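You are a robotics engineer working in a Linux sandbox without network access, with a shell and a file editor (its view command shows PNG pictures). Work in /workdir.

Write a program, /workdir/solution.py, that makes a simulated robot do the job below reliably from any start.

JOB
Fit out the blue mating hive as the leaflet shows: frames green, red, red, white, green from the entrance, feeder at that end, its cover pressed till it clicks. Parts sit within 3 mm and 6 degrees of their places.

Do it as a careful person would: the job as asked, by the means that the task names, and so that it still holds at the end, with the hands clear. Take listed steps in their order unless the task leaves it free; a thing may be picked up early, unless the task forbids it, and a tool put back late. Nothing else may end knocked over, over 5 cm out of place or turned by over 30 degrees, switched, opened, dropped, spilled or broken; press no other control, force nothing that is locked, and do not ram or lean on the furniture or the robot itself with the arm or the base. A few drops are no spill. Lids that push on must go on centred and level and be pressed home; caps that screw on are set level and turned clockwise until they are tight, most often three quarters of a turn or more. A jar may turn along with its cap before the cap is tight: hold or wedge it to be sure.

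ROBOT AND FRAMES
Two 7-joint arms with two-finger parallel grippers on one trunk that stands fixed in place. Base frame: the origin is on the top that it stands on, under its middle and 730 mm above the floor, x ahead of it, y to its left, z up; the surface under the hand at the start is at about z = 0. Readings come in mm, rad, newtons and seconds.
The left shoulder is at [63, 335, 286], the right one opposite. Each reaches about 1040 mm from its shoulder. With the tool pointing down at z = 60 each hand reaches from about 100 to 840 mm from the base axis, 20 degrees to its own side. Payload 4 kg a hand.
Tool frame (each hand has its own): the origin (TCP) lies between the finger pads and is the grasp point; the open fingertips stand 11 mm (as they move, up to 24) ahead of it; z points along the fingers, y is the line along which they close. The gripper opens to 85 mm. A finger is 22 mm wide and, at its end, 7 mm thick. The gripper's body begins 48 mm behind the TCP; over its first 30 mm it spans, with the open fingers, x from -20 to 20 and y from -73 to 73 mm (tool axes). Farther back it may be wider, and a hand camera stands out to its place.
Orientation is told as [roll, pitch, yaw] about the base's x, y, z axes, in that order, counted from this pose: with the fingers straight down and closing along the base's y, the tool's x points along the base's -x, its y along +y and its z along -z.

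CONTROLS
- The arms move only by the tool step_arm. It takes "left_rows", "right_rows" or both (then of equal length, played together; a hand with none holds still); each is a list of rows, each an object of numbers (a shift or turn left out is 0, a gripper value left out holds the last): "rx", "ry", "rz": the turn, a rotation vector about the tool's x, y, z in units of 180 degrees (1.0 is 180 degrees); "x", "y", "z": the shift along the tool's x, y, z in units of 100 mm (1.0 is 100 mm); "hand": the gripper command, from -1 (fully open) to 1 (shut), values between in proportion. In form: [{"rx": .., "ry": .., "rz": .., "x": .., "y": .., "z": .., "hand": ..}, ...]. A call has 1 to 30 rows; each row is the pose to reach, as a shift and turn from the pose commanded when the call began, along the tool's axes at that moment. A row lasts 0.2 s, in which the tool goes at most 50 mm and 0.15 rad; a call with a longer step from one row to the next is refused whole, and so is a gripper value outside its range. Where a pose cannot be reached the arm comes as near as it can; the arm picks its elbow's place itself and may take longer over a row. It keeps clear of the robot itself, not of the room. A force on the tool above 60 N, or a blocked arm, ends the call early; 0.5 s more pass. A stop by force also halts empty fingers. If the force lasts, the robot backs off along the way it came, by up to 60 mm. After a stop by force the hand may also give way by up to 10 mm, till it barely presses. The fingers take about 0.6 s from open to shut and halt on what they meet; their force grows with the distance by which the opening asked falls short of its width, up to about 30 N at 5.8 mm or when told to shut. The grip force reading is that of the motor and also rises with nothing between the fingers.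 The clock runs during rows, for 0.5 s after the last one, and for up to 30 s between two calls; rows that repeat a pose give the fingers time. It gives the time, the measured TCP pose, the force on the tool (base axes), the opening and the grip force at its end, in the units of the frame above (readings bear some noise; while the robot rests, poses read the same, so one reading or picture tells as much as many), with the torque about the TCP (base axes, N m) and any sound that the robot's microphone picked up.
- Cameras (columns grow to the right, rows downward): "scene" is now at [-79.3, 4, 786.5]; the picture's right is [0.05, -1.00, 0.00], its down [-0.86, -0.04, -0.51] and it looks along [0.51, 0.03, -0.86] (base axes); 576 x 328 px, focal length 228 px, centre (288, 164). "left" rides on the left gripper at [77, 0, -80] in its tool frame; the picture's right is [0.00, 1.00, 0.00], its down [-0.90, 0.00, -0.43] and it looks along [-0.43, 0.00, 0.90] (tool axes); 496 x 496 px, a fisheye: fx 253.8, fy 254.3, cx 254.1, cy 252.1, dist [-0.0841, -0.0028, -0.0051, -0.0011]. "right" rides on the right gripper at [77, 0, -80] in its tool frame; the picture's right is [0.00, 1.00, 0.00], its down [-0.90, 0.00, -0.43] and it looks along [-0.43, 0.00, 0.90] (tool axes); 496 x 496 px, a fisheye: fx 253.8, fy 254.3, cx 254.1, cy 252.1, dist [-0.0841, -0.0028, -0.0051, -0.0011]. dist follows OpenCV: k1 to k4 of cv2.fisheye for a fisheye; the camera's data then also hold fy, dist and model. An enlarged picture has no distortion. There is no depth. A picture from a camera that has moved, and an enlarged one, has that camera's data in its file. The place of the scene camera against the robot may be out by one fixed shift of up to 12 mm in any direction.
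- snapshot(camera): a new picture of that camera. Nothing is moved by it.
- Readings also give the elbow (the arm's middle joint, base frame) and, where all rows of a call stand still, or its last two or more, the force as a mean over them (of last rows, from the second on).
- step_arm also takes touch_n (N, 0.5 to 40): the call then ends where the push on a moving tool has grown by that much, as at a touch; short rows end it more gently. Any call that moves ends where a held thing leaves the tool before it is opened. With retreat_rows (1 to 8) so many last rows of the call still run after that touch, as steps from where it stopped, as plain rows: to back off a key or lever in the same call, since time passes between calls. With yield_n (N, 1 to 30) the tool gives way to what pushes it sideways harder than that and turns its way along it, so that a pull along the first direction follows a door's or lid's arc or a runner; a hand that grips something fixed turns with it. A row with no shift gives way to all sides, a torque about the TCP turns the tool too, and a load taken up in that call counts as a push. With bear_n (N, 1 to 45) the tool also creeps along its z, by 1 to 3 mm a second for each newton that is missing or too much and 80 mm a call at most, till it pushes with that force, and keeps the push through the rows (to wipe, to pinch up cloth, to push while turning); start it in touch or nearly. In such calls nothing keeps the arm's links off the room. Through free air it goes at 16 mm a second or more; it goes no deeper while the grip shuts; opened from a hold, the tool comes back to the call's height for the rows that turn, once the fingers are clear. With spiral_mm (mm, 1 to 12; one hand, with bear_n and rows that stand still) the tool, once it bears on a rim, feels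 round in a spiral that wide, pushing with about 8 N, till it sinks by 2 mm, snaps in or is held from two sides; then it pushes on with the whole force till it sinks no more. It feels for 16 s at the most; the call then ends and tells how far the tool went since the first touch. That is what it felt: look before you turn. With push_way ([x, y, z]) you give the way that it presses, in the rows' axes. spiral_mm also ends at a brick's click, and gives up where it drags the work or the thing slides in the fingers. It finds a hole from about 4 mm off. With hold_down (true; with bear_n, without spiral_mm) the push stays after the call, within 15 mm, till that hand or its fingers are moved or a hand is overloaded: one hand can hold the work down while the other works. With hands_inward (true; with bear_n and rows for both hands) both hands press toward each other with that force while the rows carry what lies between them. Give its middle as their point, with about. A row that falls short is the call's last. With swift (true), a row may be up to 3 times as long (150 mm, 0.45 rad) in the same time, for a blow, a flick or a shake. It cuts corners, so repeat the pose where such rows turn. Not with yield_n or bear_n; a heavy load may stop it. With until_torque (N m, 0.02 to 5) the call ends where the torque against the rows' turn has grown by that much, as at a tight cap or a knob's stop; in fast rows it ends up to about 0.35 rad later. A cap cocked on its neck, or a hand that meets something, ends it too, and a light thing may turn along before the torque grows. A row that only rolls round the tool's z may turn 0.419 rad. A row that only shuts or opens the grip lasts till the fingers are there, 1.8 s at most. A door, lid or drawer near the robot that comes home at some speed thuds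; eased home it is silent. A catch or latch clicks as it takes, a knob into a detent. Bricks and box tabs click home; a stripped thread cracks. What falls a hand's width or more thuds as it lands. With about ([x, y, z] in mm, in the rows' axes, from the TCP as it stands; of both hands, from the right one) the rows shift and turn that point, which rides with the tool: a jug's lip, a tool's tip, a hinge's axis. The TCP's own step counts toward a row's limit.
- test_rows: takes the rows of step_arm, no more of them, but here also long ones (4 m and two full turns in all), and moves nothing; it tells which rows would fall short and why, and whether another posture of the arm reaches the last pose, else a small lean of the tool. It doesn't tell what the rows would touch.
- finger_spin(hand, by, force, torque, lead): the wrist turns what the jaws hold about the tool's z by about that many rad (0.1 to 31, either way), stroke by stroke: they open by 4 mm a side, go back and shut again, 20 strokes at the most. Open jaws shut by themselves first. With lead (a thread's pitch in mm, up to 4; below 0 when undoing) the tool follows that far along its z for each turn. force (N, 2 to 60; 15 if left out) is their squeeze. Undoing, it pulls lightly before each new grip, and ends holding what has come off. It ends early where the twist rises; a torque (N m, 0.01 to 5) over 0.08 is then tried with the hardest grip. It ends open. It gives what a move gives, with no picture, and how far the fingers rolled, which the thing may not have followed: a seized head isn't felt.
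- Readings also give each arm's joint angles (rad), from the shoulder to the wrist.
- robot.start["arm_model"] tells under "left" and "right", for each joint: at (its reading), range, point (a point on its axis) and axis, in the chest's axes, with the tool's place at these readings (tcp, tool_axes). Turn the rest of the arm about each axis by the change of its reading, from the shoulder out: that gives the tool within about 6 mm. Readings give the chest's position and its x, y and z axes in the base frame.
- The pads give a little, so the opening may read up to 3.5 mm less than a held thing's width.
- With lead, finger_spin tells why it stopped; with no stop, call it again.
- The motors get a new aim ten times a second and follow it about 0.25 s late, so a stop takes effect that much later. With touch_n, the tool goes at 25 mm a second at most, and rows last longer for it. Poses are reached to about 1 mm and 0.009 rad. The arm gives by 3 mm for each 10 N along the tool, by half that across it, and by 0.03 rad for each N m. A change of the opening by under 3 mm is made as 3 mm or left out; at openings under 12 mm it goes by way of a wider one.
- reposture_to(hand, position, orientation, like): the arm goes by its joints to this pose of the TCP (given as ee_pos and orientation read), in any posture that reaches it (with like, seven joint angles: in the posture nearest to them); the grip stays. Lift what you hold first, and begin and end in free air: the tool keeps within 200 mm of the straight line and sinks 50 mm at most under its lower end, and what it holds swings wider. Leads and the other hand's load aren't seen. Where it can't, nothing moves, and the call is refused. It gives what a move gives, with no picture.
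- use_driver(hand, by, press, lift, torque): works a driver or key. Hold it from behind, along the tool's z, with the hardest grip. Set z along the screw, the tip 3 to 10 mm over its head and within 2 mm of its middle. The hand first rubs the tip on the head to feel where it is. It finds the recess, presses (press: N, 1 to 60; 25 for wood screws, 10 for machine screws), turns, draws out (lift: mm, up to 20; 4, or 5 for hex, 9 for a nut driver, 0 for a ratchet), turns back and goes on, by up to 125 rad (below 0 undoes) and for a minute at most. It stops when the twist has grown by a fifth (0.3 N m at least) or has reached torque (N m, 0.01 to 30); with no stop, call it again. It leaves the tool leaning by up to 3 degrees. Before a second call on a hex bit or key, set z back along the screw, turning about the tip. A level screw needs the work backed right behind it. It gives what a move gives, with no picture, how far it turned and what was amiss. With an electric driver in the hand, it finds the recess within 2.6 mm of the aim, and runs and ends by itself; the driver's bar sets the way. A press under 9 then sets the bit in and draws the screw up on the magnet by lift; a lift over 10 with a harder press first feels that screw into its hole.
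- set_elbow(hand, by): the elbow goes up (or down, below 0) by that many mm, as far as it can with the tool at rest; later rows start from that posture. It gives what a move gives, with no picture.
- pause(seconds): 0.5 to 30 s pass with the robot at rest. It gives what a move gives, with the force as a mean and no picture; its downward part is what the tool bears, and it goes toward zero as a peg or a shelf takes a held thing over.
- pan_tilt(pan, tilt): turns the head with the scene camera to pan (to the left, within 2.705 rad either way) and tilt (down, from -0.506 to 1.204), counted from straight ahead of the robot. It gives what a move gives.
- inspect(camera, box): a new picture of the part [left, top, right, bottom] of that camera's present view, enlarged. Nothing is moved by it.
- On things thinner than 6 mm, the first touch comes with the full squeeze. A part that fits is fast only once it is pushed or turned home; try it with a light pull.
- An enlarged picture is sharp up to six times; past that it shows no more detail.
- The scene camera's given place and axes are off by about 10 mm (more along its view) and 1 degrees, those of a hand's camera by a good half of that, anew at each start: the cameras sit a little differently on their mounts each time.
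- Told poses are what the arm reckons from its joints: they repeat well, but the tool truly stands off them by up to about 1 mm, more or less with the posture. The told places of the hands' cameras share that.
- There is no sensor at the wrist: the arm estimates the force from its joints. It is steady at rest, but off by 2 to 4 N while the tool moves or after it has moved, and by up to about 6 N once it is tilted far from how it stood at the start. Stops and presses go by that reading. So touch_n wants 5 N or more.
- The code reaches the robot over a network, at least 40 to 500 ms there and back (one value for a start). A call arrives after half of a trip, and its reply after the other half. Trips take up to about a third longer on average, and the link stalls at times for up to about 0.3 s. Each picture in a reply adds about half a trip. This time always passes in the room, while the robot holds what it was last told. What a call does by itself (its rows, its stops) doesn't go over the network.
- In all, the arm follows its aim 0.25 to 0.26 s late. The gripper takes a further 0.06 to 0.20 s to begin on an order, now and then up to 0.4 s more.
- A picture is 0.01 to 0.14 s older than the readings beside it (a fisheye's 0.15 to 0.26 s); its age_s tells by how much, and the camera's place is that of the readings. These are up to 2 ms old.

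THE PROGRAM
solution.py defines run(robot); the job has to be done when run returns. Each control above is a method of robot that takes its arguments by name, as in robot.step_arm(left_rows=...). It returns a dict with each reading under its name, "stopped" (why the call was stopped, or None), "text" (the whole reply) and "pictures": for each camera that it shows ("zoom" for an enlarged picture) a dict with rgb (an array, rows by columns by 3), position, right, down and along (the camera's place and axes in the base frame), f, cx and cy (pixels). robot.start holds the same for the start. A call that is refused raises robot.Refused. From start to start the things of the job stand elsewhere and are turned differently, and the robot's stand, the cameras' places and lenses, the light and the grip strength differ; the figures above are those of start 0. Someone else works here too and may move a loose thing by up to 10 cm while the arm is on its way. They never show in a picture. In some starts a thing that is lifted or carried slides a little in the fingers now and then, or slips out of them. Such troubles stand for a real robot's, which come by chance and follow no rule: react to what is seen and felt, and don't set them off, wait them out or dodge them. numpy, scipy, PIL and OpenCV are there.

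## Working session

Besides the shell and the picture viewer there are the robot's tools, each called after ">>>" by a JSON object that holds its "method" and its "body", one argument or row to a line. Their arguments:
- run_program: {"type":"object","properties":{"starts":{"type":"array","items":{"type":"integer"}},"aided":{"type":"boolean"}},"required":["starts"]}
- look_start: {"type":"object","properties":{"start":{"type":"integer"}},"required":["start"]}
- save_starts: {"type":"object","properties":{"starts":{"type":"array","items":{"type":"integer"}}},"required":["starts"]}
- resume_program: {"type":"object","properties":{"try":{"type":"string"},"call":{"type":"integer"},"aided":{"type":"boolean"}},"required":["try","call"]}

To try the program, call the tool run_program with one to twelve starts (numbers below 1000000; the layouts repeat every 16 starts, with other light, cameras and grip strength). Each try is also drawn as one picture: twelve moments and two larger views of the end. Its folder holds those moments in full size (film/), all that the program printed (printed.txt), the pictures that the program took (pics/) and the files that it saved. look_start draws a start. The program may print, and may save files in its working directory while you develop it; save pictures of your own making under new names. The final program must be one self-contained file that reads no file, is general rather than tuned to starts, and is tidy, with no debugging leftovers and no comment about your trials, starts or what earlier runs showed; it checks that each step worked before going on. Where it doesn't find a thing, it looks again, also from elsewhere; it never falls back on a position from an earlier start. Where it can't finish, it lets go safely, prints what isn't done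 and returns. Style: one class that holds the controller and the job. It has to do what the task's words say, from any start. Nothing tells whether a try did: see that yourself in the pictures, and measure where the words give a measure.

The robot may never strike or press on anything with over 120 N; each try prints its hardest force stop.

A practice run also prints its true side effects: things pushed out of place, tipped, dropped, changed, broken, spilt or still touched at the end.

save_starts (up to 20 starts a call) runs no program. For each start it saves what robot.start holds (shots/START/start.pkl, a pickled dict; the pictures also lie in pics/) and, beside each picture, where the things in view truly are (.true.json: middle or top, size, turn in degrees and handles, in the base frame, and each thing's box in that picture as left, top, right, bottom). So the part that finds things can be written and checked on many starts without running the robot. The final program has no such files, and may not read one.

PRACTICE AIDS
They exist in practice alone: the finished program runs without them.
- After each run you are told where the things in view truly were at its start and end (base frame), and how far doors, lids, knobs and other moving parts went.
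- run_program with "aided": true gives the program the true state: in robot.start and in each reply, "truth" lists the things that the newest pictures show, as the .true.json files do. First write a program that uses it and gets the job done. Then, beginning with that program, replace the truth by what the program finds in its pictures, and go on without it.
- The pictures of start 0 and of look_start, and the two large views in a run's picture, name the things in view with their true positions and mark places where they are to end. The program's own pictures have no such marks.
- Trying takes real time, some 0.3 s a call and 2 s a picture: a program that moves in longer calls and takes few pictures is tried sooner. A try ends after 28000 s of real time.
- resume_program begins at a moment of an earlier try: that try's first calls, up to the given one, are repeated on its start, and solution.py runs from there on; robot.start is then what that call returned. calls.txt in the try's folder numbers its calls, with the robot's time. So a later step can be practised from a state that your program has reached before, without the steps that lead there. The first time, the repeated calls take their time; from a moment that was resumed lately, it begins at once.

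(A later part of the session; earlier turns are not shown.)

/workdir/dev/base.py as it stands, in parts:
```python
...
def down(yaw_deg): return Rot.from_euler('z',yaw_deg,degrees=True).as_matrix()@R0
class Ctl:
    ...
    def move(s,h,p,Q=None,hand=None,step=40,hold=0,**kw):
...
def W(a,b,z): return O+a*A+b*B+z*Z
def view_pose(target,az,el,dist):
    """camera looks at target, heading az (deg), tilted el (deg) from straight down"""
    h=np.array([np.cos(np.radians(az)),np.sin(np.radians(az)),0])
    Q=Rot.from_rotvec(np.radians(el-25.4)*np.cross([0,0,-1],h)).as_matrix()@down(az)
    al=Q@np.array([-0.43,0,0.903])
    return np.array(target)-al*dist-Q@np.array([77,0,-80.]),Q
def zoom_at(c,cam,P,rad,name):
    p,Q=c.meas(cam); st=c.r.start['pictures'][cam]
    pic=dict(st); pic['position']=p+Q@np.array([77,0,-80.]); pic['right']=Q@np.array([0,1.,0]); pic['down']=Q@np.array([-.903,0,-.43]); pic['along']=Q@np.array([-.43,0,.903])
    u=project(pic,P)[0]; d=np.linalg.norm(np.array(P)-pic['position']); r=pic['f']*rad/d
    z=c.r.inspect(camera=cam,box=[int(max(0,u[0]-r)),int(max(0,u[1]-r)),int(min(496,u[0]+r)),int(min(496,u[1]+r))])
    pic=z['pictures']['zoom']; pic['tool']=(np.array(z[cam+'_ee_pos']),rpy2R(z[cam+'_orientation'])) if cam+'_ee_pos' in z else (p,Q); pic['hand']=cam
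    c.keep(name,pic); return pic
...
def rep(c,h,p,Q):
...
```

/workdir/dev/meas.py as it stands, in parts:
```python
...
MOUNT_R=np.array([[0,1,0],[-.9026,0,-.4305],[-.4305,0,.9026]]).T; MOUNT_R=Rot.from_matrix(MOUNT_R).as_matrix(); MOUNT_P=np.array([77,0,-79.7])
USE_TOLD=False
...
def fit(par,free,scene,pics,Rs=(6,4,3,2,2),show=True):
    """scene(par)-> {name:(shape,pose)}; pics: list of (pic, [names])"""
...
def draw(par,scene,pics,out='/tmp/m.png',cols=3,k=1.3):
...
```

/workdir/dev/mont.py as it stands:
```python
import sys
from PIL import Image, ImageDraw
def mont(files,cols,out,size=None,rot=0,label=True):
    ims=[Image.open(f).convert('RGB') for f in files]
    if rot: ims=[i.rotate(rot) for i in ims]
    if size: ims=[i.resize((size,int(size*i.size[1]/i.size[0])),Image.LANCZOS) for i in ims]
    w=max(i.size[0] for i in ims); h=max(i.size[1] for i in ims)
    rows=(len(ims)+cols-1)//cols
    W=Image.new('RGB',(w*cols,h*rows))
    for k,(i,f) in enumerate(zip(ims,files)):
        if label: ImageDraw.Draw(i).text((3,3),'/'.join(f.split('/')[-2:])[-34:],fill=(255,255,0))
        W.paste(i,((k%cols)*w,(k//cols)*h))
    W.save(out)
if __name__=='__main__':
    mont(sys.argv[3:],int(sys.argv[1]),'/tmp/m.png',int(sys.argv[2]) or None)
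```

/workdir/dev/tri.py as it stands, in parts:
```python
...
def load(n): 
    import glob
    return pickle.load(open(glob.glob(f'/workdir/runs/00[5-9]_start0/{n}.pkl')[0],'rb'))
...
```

View /tmp/m.png

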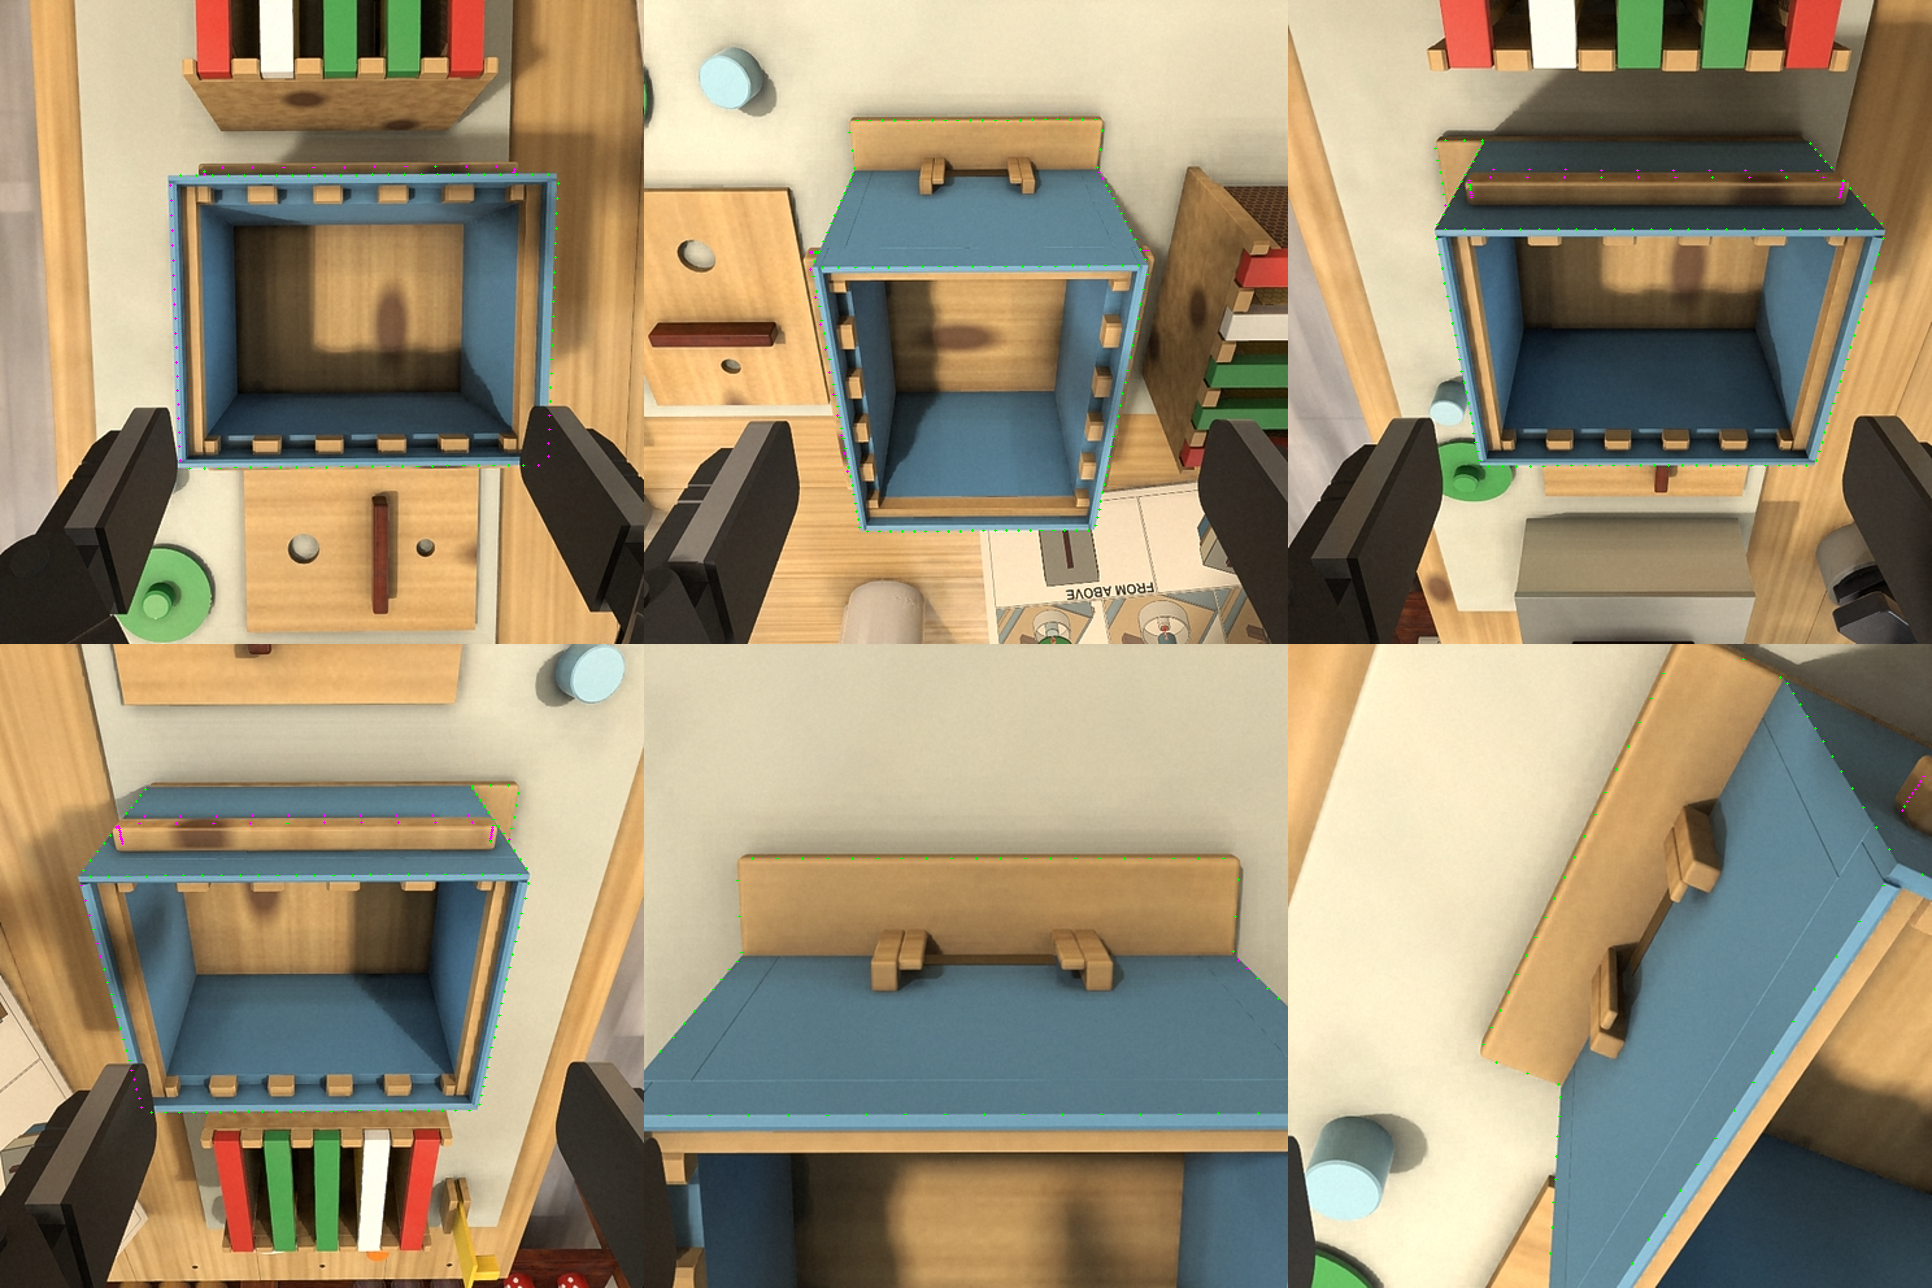

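```bash
cd /workdir; cat > dev/m2.py <<'E'
src=open('/workdir/dev/m1.py').read().split("obs=")[0]
exec(src)
fr=['rcx','rcy','rcz','rrx','rry','rrz','ha','hb','hyaw']
for USE_TOLD in(False,True):
    par=pickle.load(open('/tmp/par1.pkl','rb')); par.update(RY=92,Rz0=86,Rz1=100,hyaw=0,rcy=-7,rrx=-0.1)
    fit(par,fr+['X','Y','LY','Lz','LX','RY','Rz0'],scene,pics,(6,6,4,4,3,3,2,2,2))
E
python3 dev/m2.py
```

```text
rcx=-0.64(0.13), rcy=-8.78(0.13), rcz=-6.89(0.09), rrx=-0.35(0.02), rry=-0.05(0.02), rrz=-0.30(0.03), ha=30.12(0.03), hb=-39.95(0.03), hyaw=0.35(0.03), X=77.36(0.05), Y=99.90(0.04), LY=130.90(0.06), Lz=8.82(0.16), LX=77.45(0.07), RY=92.65(0.06), Rz0=93.78(0.21)
med res [('hive', 99, 0.58), ('hive', 161, 0.07), ('hive', 153, 0.25), ('hive', 149, 0.18), ('hive', 56, 0.2), ('hive', 67, 0.14)]
rcx=-0.46(0.14), rcy=-8.04(0.14), rcz=-7.24(0.09), rrx=-0.39(0.02), rry=-0.01(0.02), rrz=-0.15(0.04), ha=29.14(0.03), hb=-40.22(0.03), hyaw=0.06(0.03), X=77.51(0.05), Y=100.26(0.04), LY=131.16(0.06), Lz=8.03(0.17), LX=77.69(0.08), RY=92.90(0.05), Rz0=93.69(0.22)
med res [('hive', 99, 0.32), ('hive', 160, 0.11), ('hive', 154, 0.48), ('hive', 149, 0.24), ('hive', 55, 0.26), ('hive', 67, 0.4)]
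```

```bash
cd /workdir; cat > dev/e1.py <<'E'
def run(robot):
    c=Ctl(robot)
    c.move('left',[300,400,380])
    rep(c,'right',[480,-230,380],down(-45))
    def go(h,views):
        for nm,T,az,el,d,zs in views:
            p,Q=view_pose(T,az,el,d)
            if rep(c,h,p,Q):
                c.last=robot.pause(seconds=0.5)
                for k,(P,rad) in enumerate(zs): zoom_at(c,h,P,rad,f'{nm}{k}')
    H=W(30,-30,110); G=W(30,64,40); S1=W(100,-5,135); S2=W(-40,-5,135); S3=W(100,30,135); S4=W(-40,30,135)
    go('right',[('Ra',H,-45,25,290,[(H,140),(S1,55)]),('Rb',H,-90,25,290,[(H,140)]),('Rc',H,-135,25,290,[(H,140),(G,45)]),('Rd',H,180,25,290,[(H,140),(G,45)]),('Re',H,135,25,290,[(H,140),(S2,55)]),('Rf',H,90,25,290,[(H,140)]),
      ('Rg',H,135,25,380,[(H,150)]),('Rh',H,-45,25,380,[(H,150)]),
      ('Ri',S4,135,45,190,[(S4,40)]),('Rj',S4,135,10,190,[(S4,40)]),('Rk',S3,-135,20,190,[(S3,40)]),
      ('Rl',W(395,20,50),-135,35,230,[(W(395,20,47),45),(W(395,119,57),60),(W(395,-90,35),55)]),
      ('Rm',W(395,20,50),135,15,250,[(W(395,20,47),45),(W(395,119,57),60),(W(395,-90,35),55)]),
      ('Rn',W(395,20,50),-70,35,260,[(W(395,20,47),45),(W(395,119,57),60),(W(395,-90,35),55)]),
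      ('Ro',W(240,40,70),-135,35,230,[(W(240,40,70),90),(W(170,40,110),30)]),
      ('Rp',W(240,-30,110),-45,25,260,[(W(240,-30,110),110),(W(170,40,110),30)]),
      ('Rq',W(240,-30,110),135,25,260,[(W(240,-30,110),110),(W(310,40,110),30)]),
      ('Rr',W(240,-100,70),70,45,280,[(W(240,-100,70),90)]),
      ])
    rep(c,'right',[480,-330,380],down(-45))
    go('left',[('La',H,-135,25,290,[(H,140),(G,45)]),('Lb',H,-90,25,290,[(H,140),(G,45)]),('Lc',H,180,25,290,[(H,140)]),('Ld',H,135,25,290,[(H,140)]),('Le',H,45,25,290,[(H,140)]),('Lf',H,0,25,290,[(H,140)]),
      ('Lg',H,-135,25,380,[(H,150)]),
      ('Lh',G,-100,55,230,[(G,45)]),('Li',G,-65,60,240,[(G,45)]),('Lj',W(30,75,40),-135,15,250,[(G,45)]),('Lk',G,-135,50,200,[(G,45)]),
      ('Ll',W(-160,115,25),-100,60,220,[(W(-109.6,115,25),30),(W(-205,115,22),50),(W(-165,-50,25),110)]),
      ('Lm',W(-165,-50,25),45,25,260,[(W(-165,-50,25),110),(W(-109.6,115,25),30),(W(-205,115,22),50)]),
      ('Ln',W(-365,-40,80),-100,50,330,[(W(-365,-40,70),140)]),
      ('Lo',W(-365,-40,100),45,25,300,[(W(-365,-40,90),140)]),
      ])
E
cat dev/base.py dev/e1.py > solution.py
```

```text
(no output)
```

>>> {"method": "run_program", "body": {
  "starts": [0]
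}}

```text
start 0: the program ran to its end; ended at 229 s after 117 calls; force stops 0; side effects: none; picture: runs/007_start0/film.png
truly, at the start (base frame, mm): entrance gate middle [819.0, -234.0, 57.0], turned 135.0 degrees; foundation frame middle [580.0, -255.0, 69.0], turned 135.0 degrees; brood frame middle [654.0, -180.0, 69.0], turned 135.0 degrees; brood frame middle [555.0, -279.0, 69.0], turned 135.0 degrees; honey store frame middle [629.0, -205.0, 69.0], turned 135.0 degrees; foundation frame middle [605.0, -230.0, 69.0], turned 135.0 degrees; crown board middle [304.0, 42.0, 25.0], turned 135.0 degrees; queen cage middle [750.0, -304.0, 47.0], turned 135.0 degrees; syrup feeder middle [672.0, -382.0, 35.0], turned 135.0 degrees; bee guard middle [460.0, 120.0, 25.0], turned 135.0 degrees; hive roof middle [170.0, 191.0, 64.0], turned 135.0 degrees; feeder cover middle [392.0, 187.0, 22.0], turned 135.0 degrees; mating hive middle [460.0, -78.0, 79.0], turned 135.0 degrees; hive leaflet middle [382.0, -475.0, 133.0], turned 144.0 degrees; hive board middle [456.0, -39.0, 60.0], turned 135.0 degrees
truly, at the end (base frame, mm): entrance gate middle [819.0, -234.0, 57.0], turned 135.0 degrees; foundation frame middle [580.0, -255.0, 69.0], turned 135.0 degrees; brood frame middle [654.0, -180.0, 69.0], turned 135.0 degrees; brood frame middle [555.0, -279.0, 69.0], turned 135.0 degrees; honey store frame middle [629.0, -205.0, 69.0], turned 135.0 degrees; foundation frame middle [605.0, -230.0, 69.0], turned 135.0 degrees; crown board middle [304.0, 42.0, 25.0], turned 135.0 degrees; queen cage middle [750.0, -304.0, 47.0], turned 135.0 degrees; syrup feeder middle [672.0, -382.0, 35.0], turned 135.0 degrees; bee guard middle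 [460.0, 120.0, 25.0], turned 135.0 degrees; hive roof middle [170.0, 191.0, 64.0], turned 135.0 degrees; feeder cover middle [392.0, 187.0, 22.0], turned 135.0 degrees; hive leaflet middle [382.0, -475.0, 133.0], turned 144.0 degrees; mating hive middle [474.0, -85.0, 79.0], turned 129.0 degrees
126, -0.017, 1.449, -2.302] None
rep left t 153.5 [502.3 -81.5 292. ] err [-0.1 -0.1 -0.2] [0.11 0.11 0.03] like 0.0 [ 0.75  0.75  0.    0.79  0.    1.59 -0.75] q [0.742, 0.757, -0.023, 0.784, 0.019, 1.599, -0.757] None
rep left t 157.6 [ 488.4 -114.4  291.4] err [-0.4 -0.1 -0.8] [ 0.12 -0.12  0.22] like 0.0 [ 0.8   0.8   0.    0.7   0.    1.63 -0.02] q [0.805, 0.799, 0.005, 0.703, 0.0, 1.632, -0.019] None
rep left t 163.9 [ 423.3 -114.1  292.1] err [ 0.1  0.2 -0.1] [-0.08  0.08  0.32] like 0.0 [ 0.88  0.66 -0.    0.96 -0.01  1.52  1.48] q [0.85, 0.667, -0.065, 0.953, 0.031, 1.522, 1.45] None
rep left t 168.3 [409.8 -81.6 292.3] err [ 0.2 -0.2  0.1] [-0.11  0.   -0.11] like 0.0 [ 0.86  0.58 -0.    1.11 -0.    1.46  2.28] q [0.836, 0.578, -0.045, 1.112, 0.019, 1.456, 2.267] None
rep left t 181.0 [516.  -21.4 373.4] err [ 0.2  0.2 -0.3] [ 0.08  0.08 -0.33] like 0.0 [ 0.66  0.7   0.    0.64  0.    1.81 -1.44] q [0.674, 0.698, 0.051, 0.634, -0.026, 1.813, -1.422] None
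rep left t 185.7 [537.2  65.7 140.1] err [ 0.5 -0.2 -0.1] [ 0.18 -0.18 -0.01] like 0.0 [ 0.02  0.73 -0.33  1.54 -0.39  0.88 -1.42] q [0.044, 0.726, -0.295, 1.543, -0.414, 0.888, -1.396] None
rep left t 189.9 [480.3  75.1 137.5] err [-0.2  0.2 -0.2] [-0.01 -0.   -0.09] like 0.0 [-0.28  0.62 -0.76  2.09 -0.16  0.15 -2.14] q [-0.274, 0.618, -0.759, 2.089, -0.187, 0.152, -2.121] None
rep left t 195.0 [532.8  -4.9 188.7] err [-0.1 -0.3 -0.2] [ 0.14  0.18 -0.12] like 0.0 [ 0.76  0.72  0.09  1.21  0.13  1.2  -1.52] q [0.761, 0.721, 0.099, 1.203, 0.122, 1.208, -1.511] None
rep left t 198.3 [557.7  20.2 127.7] err [-0.2 -0.2 -0. ] [ 0.05 -0.05  0.3 ] like 0.0 [ 0.27  0.95 -0.19  1.04 -0.24  1.34 -1.1 ] q [0.272, 0.949, -0.19, 1.038, -0.248, 1.335, -1.107] None
rep left t 202.6 [438.9 236.  112.5] err [ 0.5 -0.1 -0.2] [-0.06 -0.28 -0.13] like 0.0 [-0.44  0.65 -0.35  1.93 -0.49  0.85 -0.89] q [-0.436, 0.651, -0.347, 1.934, -0.497, 0.846, -0.876] None
rep left t 211.9 [280.   18.4 179.8] err [-0.1 -0.1 -0.2] [-0.08  0.08 -0.02] like 0.0 [ 0.94  0.33 -0.    1.92 -0.01  0.9   1.41] q [0.916, 0.326, -0.038, 1.915, 0.005, 0.899, 1.4] None
rep left t 220.2 [195.4 338.5 251.1] err [-0.2  0.2 -0.1] [-0.14 -0.24  0.02] like 0.0 [-0.69 -0.13  0.02  2.28 -0.27  1.35 -0.58] q [-0.639, -0.138, 0.072, 2.281, -0.269, 1.344, -0.581] None
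rep left t 227.5 [133.3 155.1 291.2] err [-0.5  0.1 -0.1] [0.28 0.04 0.09] like 0.0 [ 1.15 -0.27 -0.    2.13 -0.01  1.28  1.2 ] q [1.112, -0.265, -0.033, 2.129, -0.014, 1.279, 1.216] None
```

```bash
cd /workdir; grep -c rep runs/007*/printed.txt; grep REFUSED runs/007*/printed.txt; ls runs/007*/ | grep png | tr '\n' ' '
```

```text
34
REFUSED it found no way there; nothing moved [ 780. -274.  172.] 178.50989857248314 [0.11 1.4  0.09 0.03 0.01 2.04 0.7 ]
La0.png La1.png Lb0.png Lb1.png Lc0.png Ld0.png Le0.png Lf0.png Lg0.png Lh0.png Li0.png Lj0.png Lk0.png Ll0.png Ll1.png Ll2.png Lm0.png Lm1.png Lm2.png Ln0.png Lo0.png Ra0.png Ra1.png Rb0.png Rc0.png Rc1.png Rd0.png Rd1.png Re0.png Re1.png Rf0.png Rg0.png Rh0.png Ri0.png Rj0.png Rk0.png Rm0.png Rm1.png Rm2.png Rn0.png Rn1.png Rn2.png Ro0.png Ro1.png Rp0.png Rp1.png Rq0.png Rq1.png Rr0.png film.png 
```

```bash
cd /workdir; cat > dev/m3.py <<'E'
src=open('/workdir/dev/m1.py').read().split("obs=")[0]
exec(src)
par=pickle.load(open('/tmp/par1.pkl','rb')); par.update(RY=92.7,Rz0=93.7,Rz1=104,hyaw=0,ha=30,hb=-40)
pics=[(load(n+'0'),['hive']) for n in 'Ra Rb Rc Rd Re Rf Rg Rh La Lb Lc Ld Le Lf Lg'.split()]
draw(par,scene,pics,cols=5,k=0.8)
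E
python3 dev/m3.py
```

```text
(no output)
```

View /tmp/m.png

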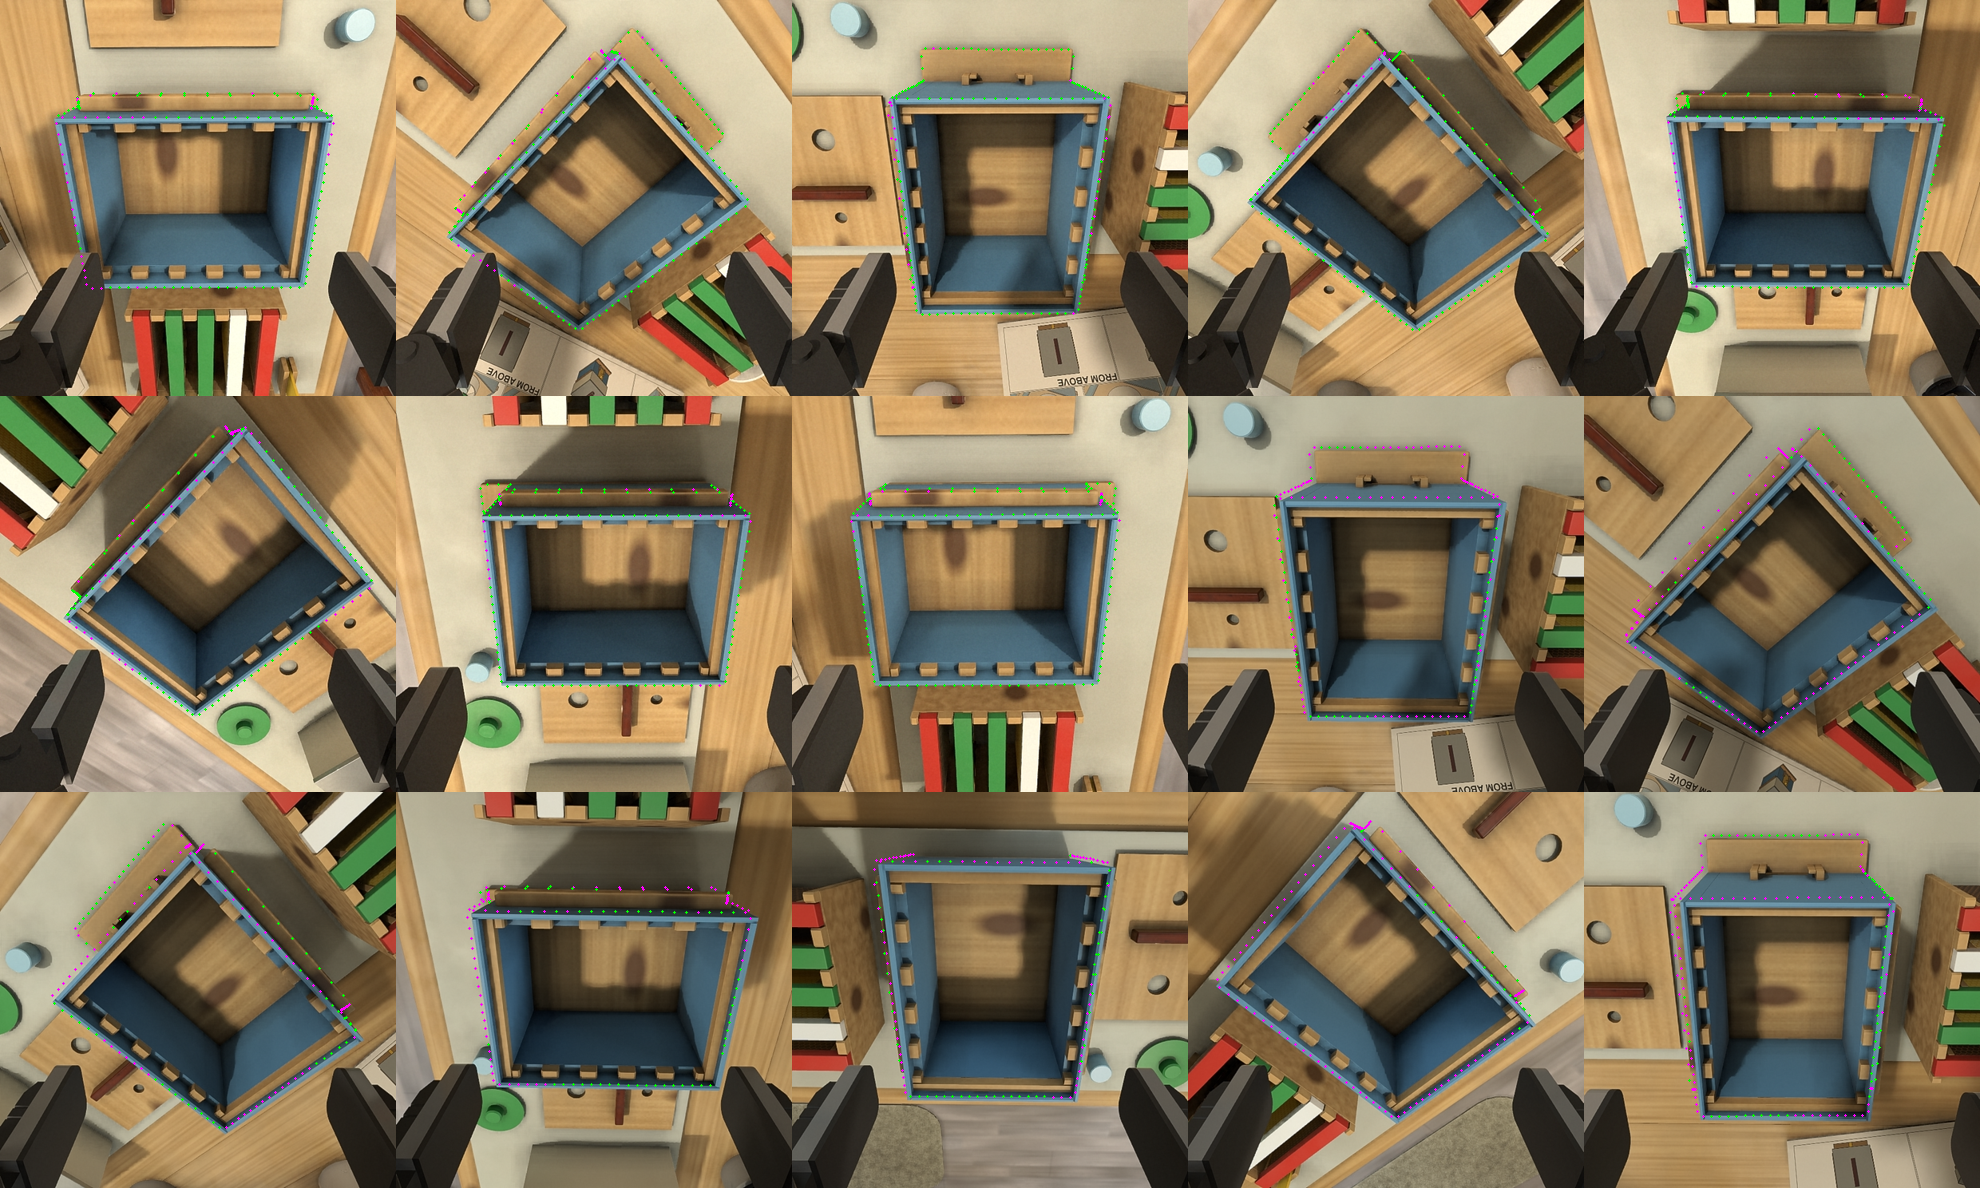

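```bash
cd /workdir/runs/007_start0; python3 ../../dev/mont.py 4 0 Lh0.png Li0.png Lj0.png Lk0.png Ra1.png Re1.png Ri0.png Rj0.png Rk0.png Ro0.png Ro1.png Rp1.png
```

```text
(no output)
```

View /tmp/m.png

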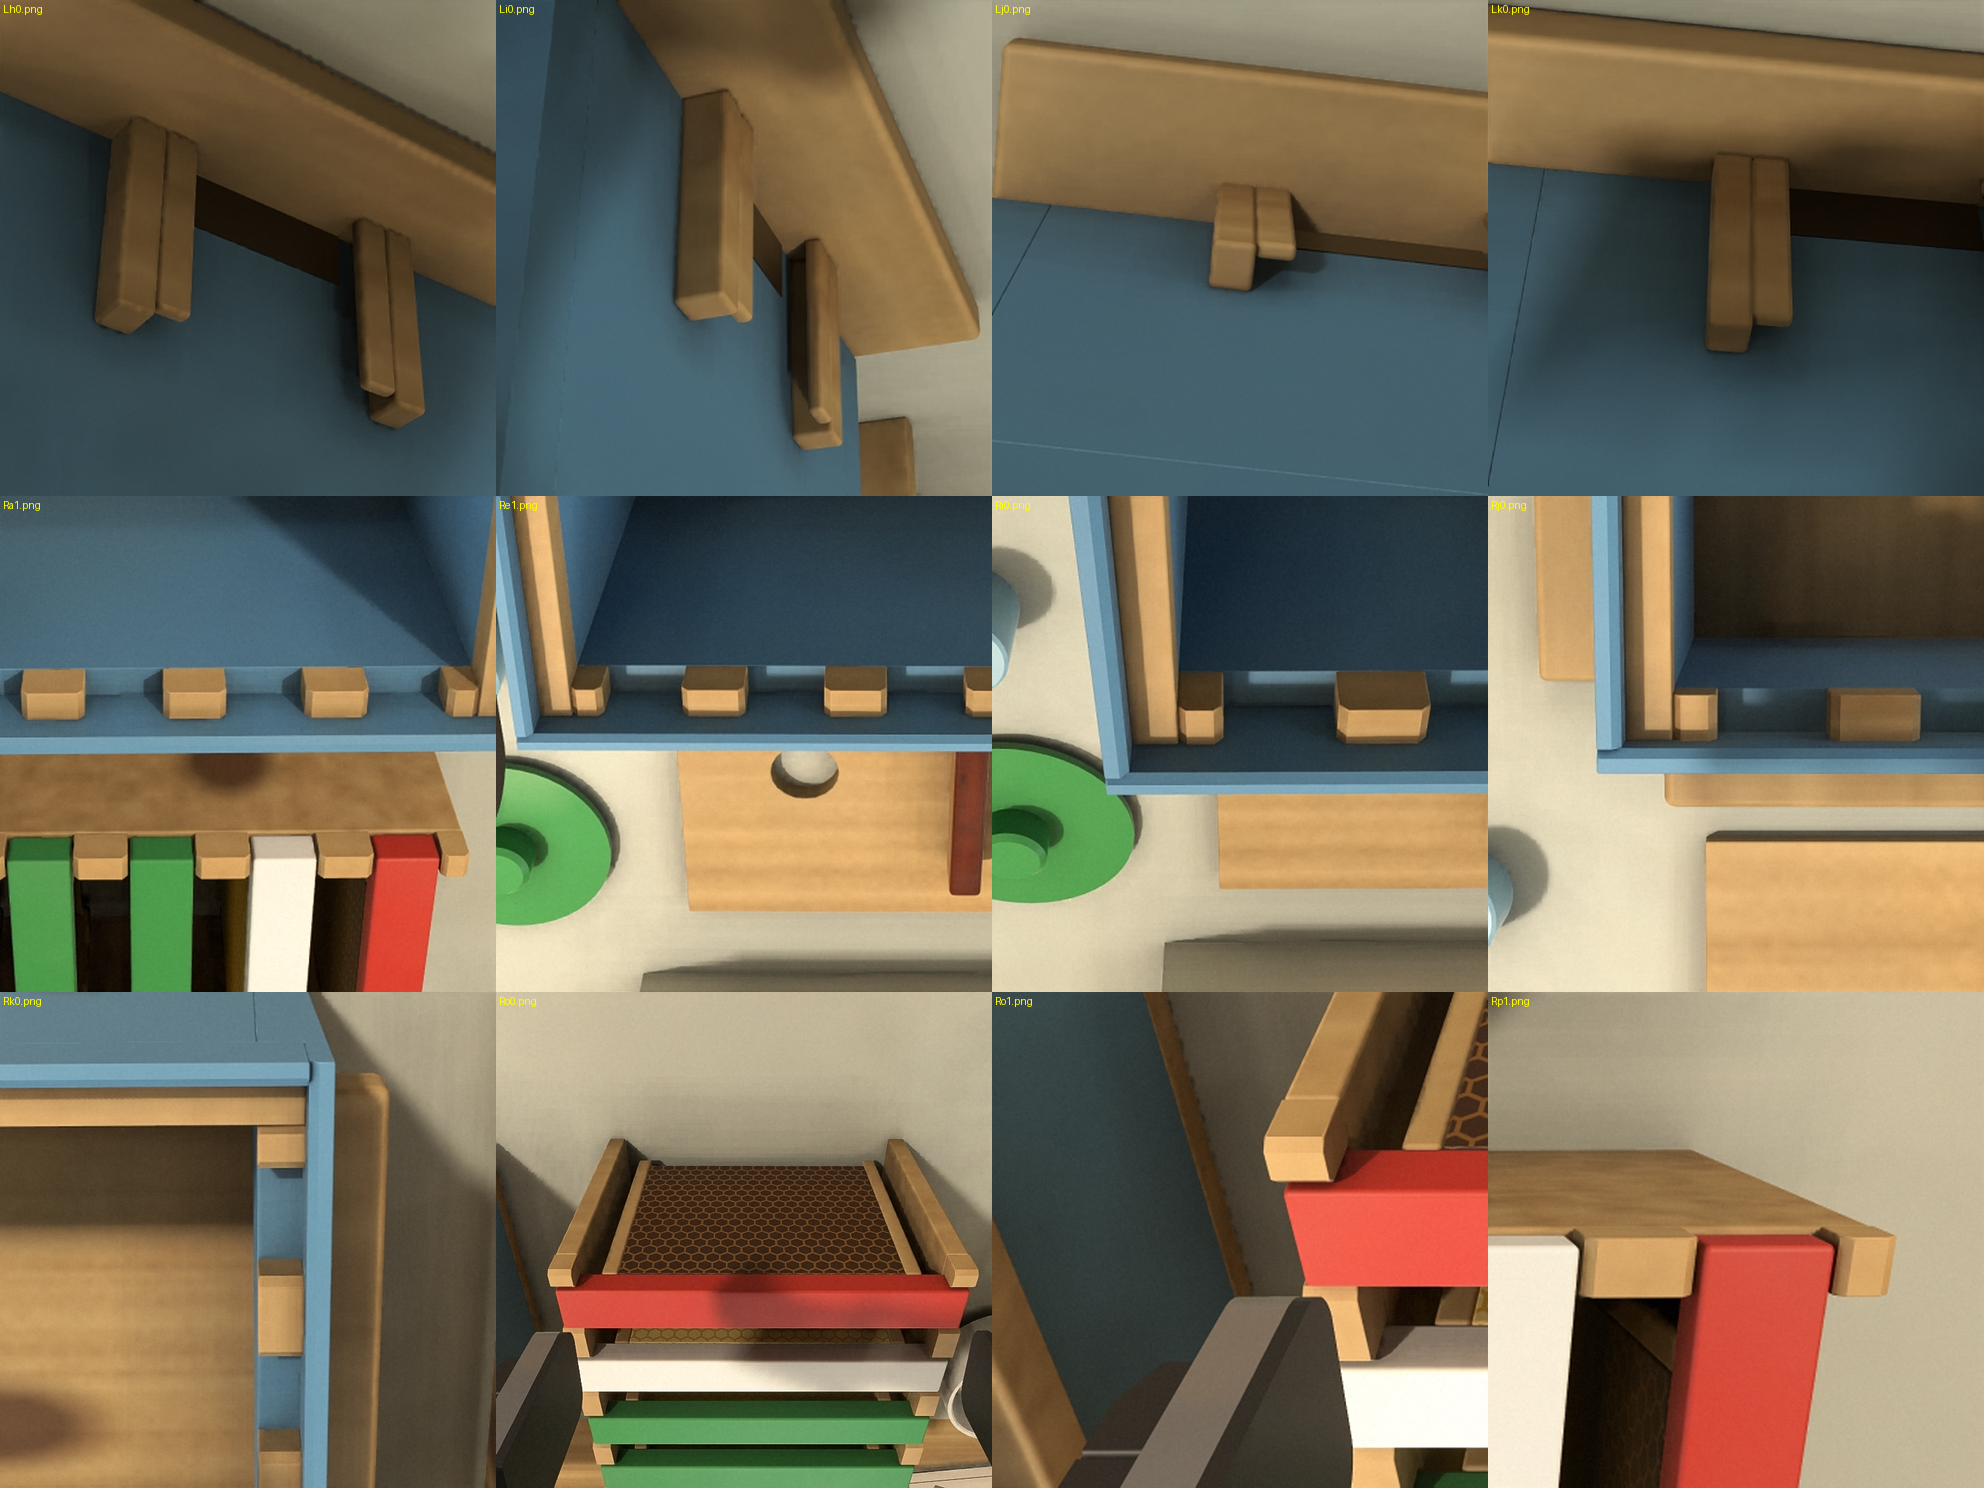

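```bash
cd /workdir; cat > dev/m3.py <<'E'
src=open('/workdir/dev/m1.py').read().split("obs=")[0]
exec(src)
_cam=cam
def cam(pic,c):
    t,Q=pic['tool']
    M=Rot.from_matrix(np.stack([pic['right'],pic['down'],pic['along']],1)).as_matrix(); Q2=M@MOUNT_R.T
    if MODE>=1: Q=Q2
    if MODE==2: t=pic['position']-Q@MOUNT_P
    return t+Q@(MOUNT_P+c[:3]),Q@Rot.from_rotvec(np.radians(c[3:6])).as_matrix()@MOUNT_R
for MODE in (0,1,2):
  for h,names in(('r','Ra Rb Rc Rd Re Rf Rg Rh'),('l','La Lb Lc Ld Le Lf Lg')):
    par=pickle.load(open('/tmp/par1.pkl','rb')); par.update(RY=92.7,Rz0=93.7,Rz1=104,hyaw=0,ha=30,hb=-40,X=77.5,Y=100,lcx=0,lcy=0,lcz=0,lrx=0,lry=0,lrz=0)
    pics=[(load(n+'0'),['hive']) for n in names.split()]
    fr=[h+k for k in('cx','cy','cz','rx','ry','rz')]
    if h=='l':
        for R in(14,10,8): fit(par,fr[:3],scene,pics,(R,R),False)
    print('MODE',MODE,h)
    fit(par,fr+['ha','hb','hyaw'],scene,pics,(6,6,4,4,3,3),False)
    fit(par,fr+['ha','hb','hyaw','X','Y','LY','RY','Rz0'],scene,pics,(3,2,2,2))
    pickle.dump(par,open(f'/tmp/par_{h}{MODE}.pkl','wb'))
E
time python3 dev/m3.py
```

```text
MODE 0 r
rcx=-0.70(0.08), rcy=-7.33(0.10), rcz=-6.59(0.09), rrx=-0.22(0.02), rry=-0.04(0.01), rrz=-0.16(0.06), ha=30.35(0.02), hb=-39.93(0.02), hyaw=0.23(0.07), X=77.34(0.03), Y=99.91(0.04), LY=130.53(0.06), RY=91.06(0.04), Rz0=92.73(0.31)
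med res [('hive', 134, 0.12), ('hive', 163, 0.18), ('hive', 161, 0.1), ('hive', 169, 0.42), ('hive', 141, 0.22), ('hive', 142, 0.19), ('hive', 171, 0.19), ('hive', 169, 0.19)]
MODE 0 l
lcx=0.89(0.11), lcy=-1.87(0.18), lcz=-0.68(0.12), lrx=0.83(0.03), lry=0.17(0.02), lrz=-1.57(0.10), ha=29.64(0.03), hb=-40.35(0.02), hyaw=1.17(0.10), X=76.33(0.04), Y=98.84(0.05), LY=130.58(0.08), RY=91.68(0.07), Rz0=92.06(0.75)
med res [('hive', 147, 0.28), ('hive', 132, 0.78), ('hive', 150, 0.19), ('hive', 126, 1.13), ('hive', 113, 0.2), ('hive', 122, 0.3), ('hive', 155, 0.41)]
MODE 1 r
rcx=-0.80(0.08), rcy=-6.92(0.10), rcz=-6.23(0.09), rrx=-0.29(0.02), rry=-0.06(0.01), rrz=0.13(0.06), ha=30.10(0.02), hb=-40.16(0.01), hyaw=-0.20(0.07), X=77.26(0.03), Y=99.79(0.04), LY=130.42(0.06), RY=90.97(0.04), Rz0=92.89(0.34)
med res [('hive', 134, 0.15), ('hive', 164, 0.22), ('hive', 161, 0.34), ('hive', 169, 0.21), ('hive', 142, 0.21), ('hive', 142, 0.12), ('hive', 171, 0.17), ('hive', 169, 0.28)]
MODE 1 l
lcx=0.48(0.11), lcy=-1.97(0.17), lcz=-0.96(0.12), lrx=0.77(0.03), lry=0.27(0.02), lrz=-1.51(0.09), ha=29.34(0.03), hb=-40.42(0.02), hyaw=0.97(0.10), X=76.24(0.04), Y=98.87(0.05), LY=130.60(0.08), RY=91.48(0.07), Rz0=92.15(0.75)
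med res [('hive', 149, 0.36), ('hive', 136, 0.96), ('hive', 151, 0.2), ('hive', 126, 1.27), ('hive', 112, 0.26), ('hive', 120, 0.27), ('hive', 155, 0.32)]
MODE 2 r
rcx=-0.64(0.08), rcy=-6.58(0.10), rcz=-5.98(0.09), rrx=-0.27(0.02), rry=-0.08(0.01), rrz=0.15(0.06), ha=29.26(0.02), hb=-39.82(0.01), hyaw=-0.21(0.07), X=77.26(0.03), Y=99.82(0.04), LY=130.44(0.06), RY=90.94(0.04), Rz0=93.11(0.33)
med res [('hive', 134, 0.23), ('hive', 162, 0.23), ('hive', 161, 0.17), ('hive', 169, 0.27), ('hive', 141, 0.14), ('hive', 142, 0.1), ('hive', 171, 0.14), ('hive', 169, 0.26)]
MODE 2 l
lcx=5.01(0.11), lcy=-1.17(0.16), lcz=-0.15(0.11), lrx=0.86(0.03), lry=-0.18(0.02), lrz=-1.42(0.08), ha=29.46(0.03), hb=-40.62(0.02), hyaw=0.92(0.09), X=76.17(0.03), Y=99.02(0.04), LY=130.24(0.07), RY=92.13(0.06), Rz0=100.41(0.63)
med res [('hive', 132, 0.58), ('hive', 162, 0.43), ('hive', 145, 0.56), ('hive', 142, 0.36), ('hive', 106, 0.17), ('hive', 118, 0.43), ('hive', 155, 0.31)]
real	0m8.887s
user	0m8.730s
sys	0m0.118s
```

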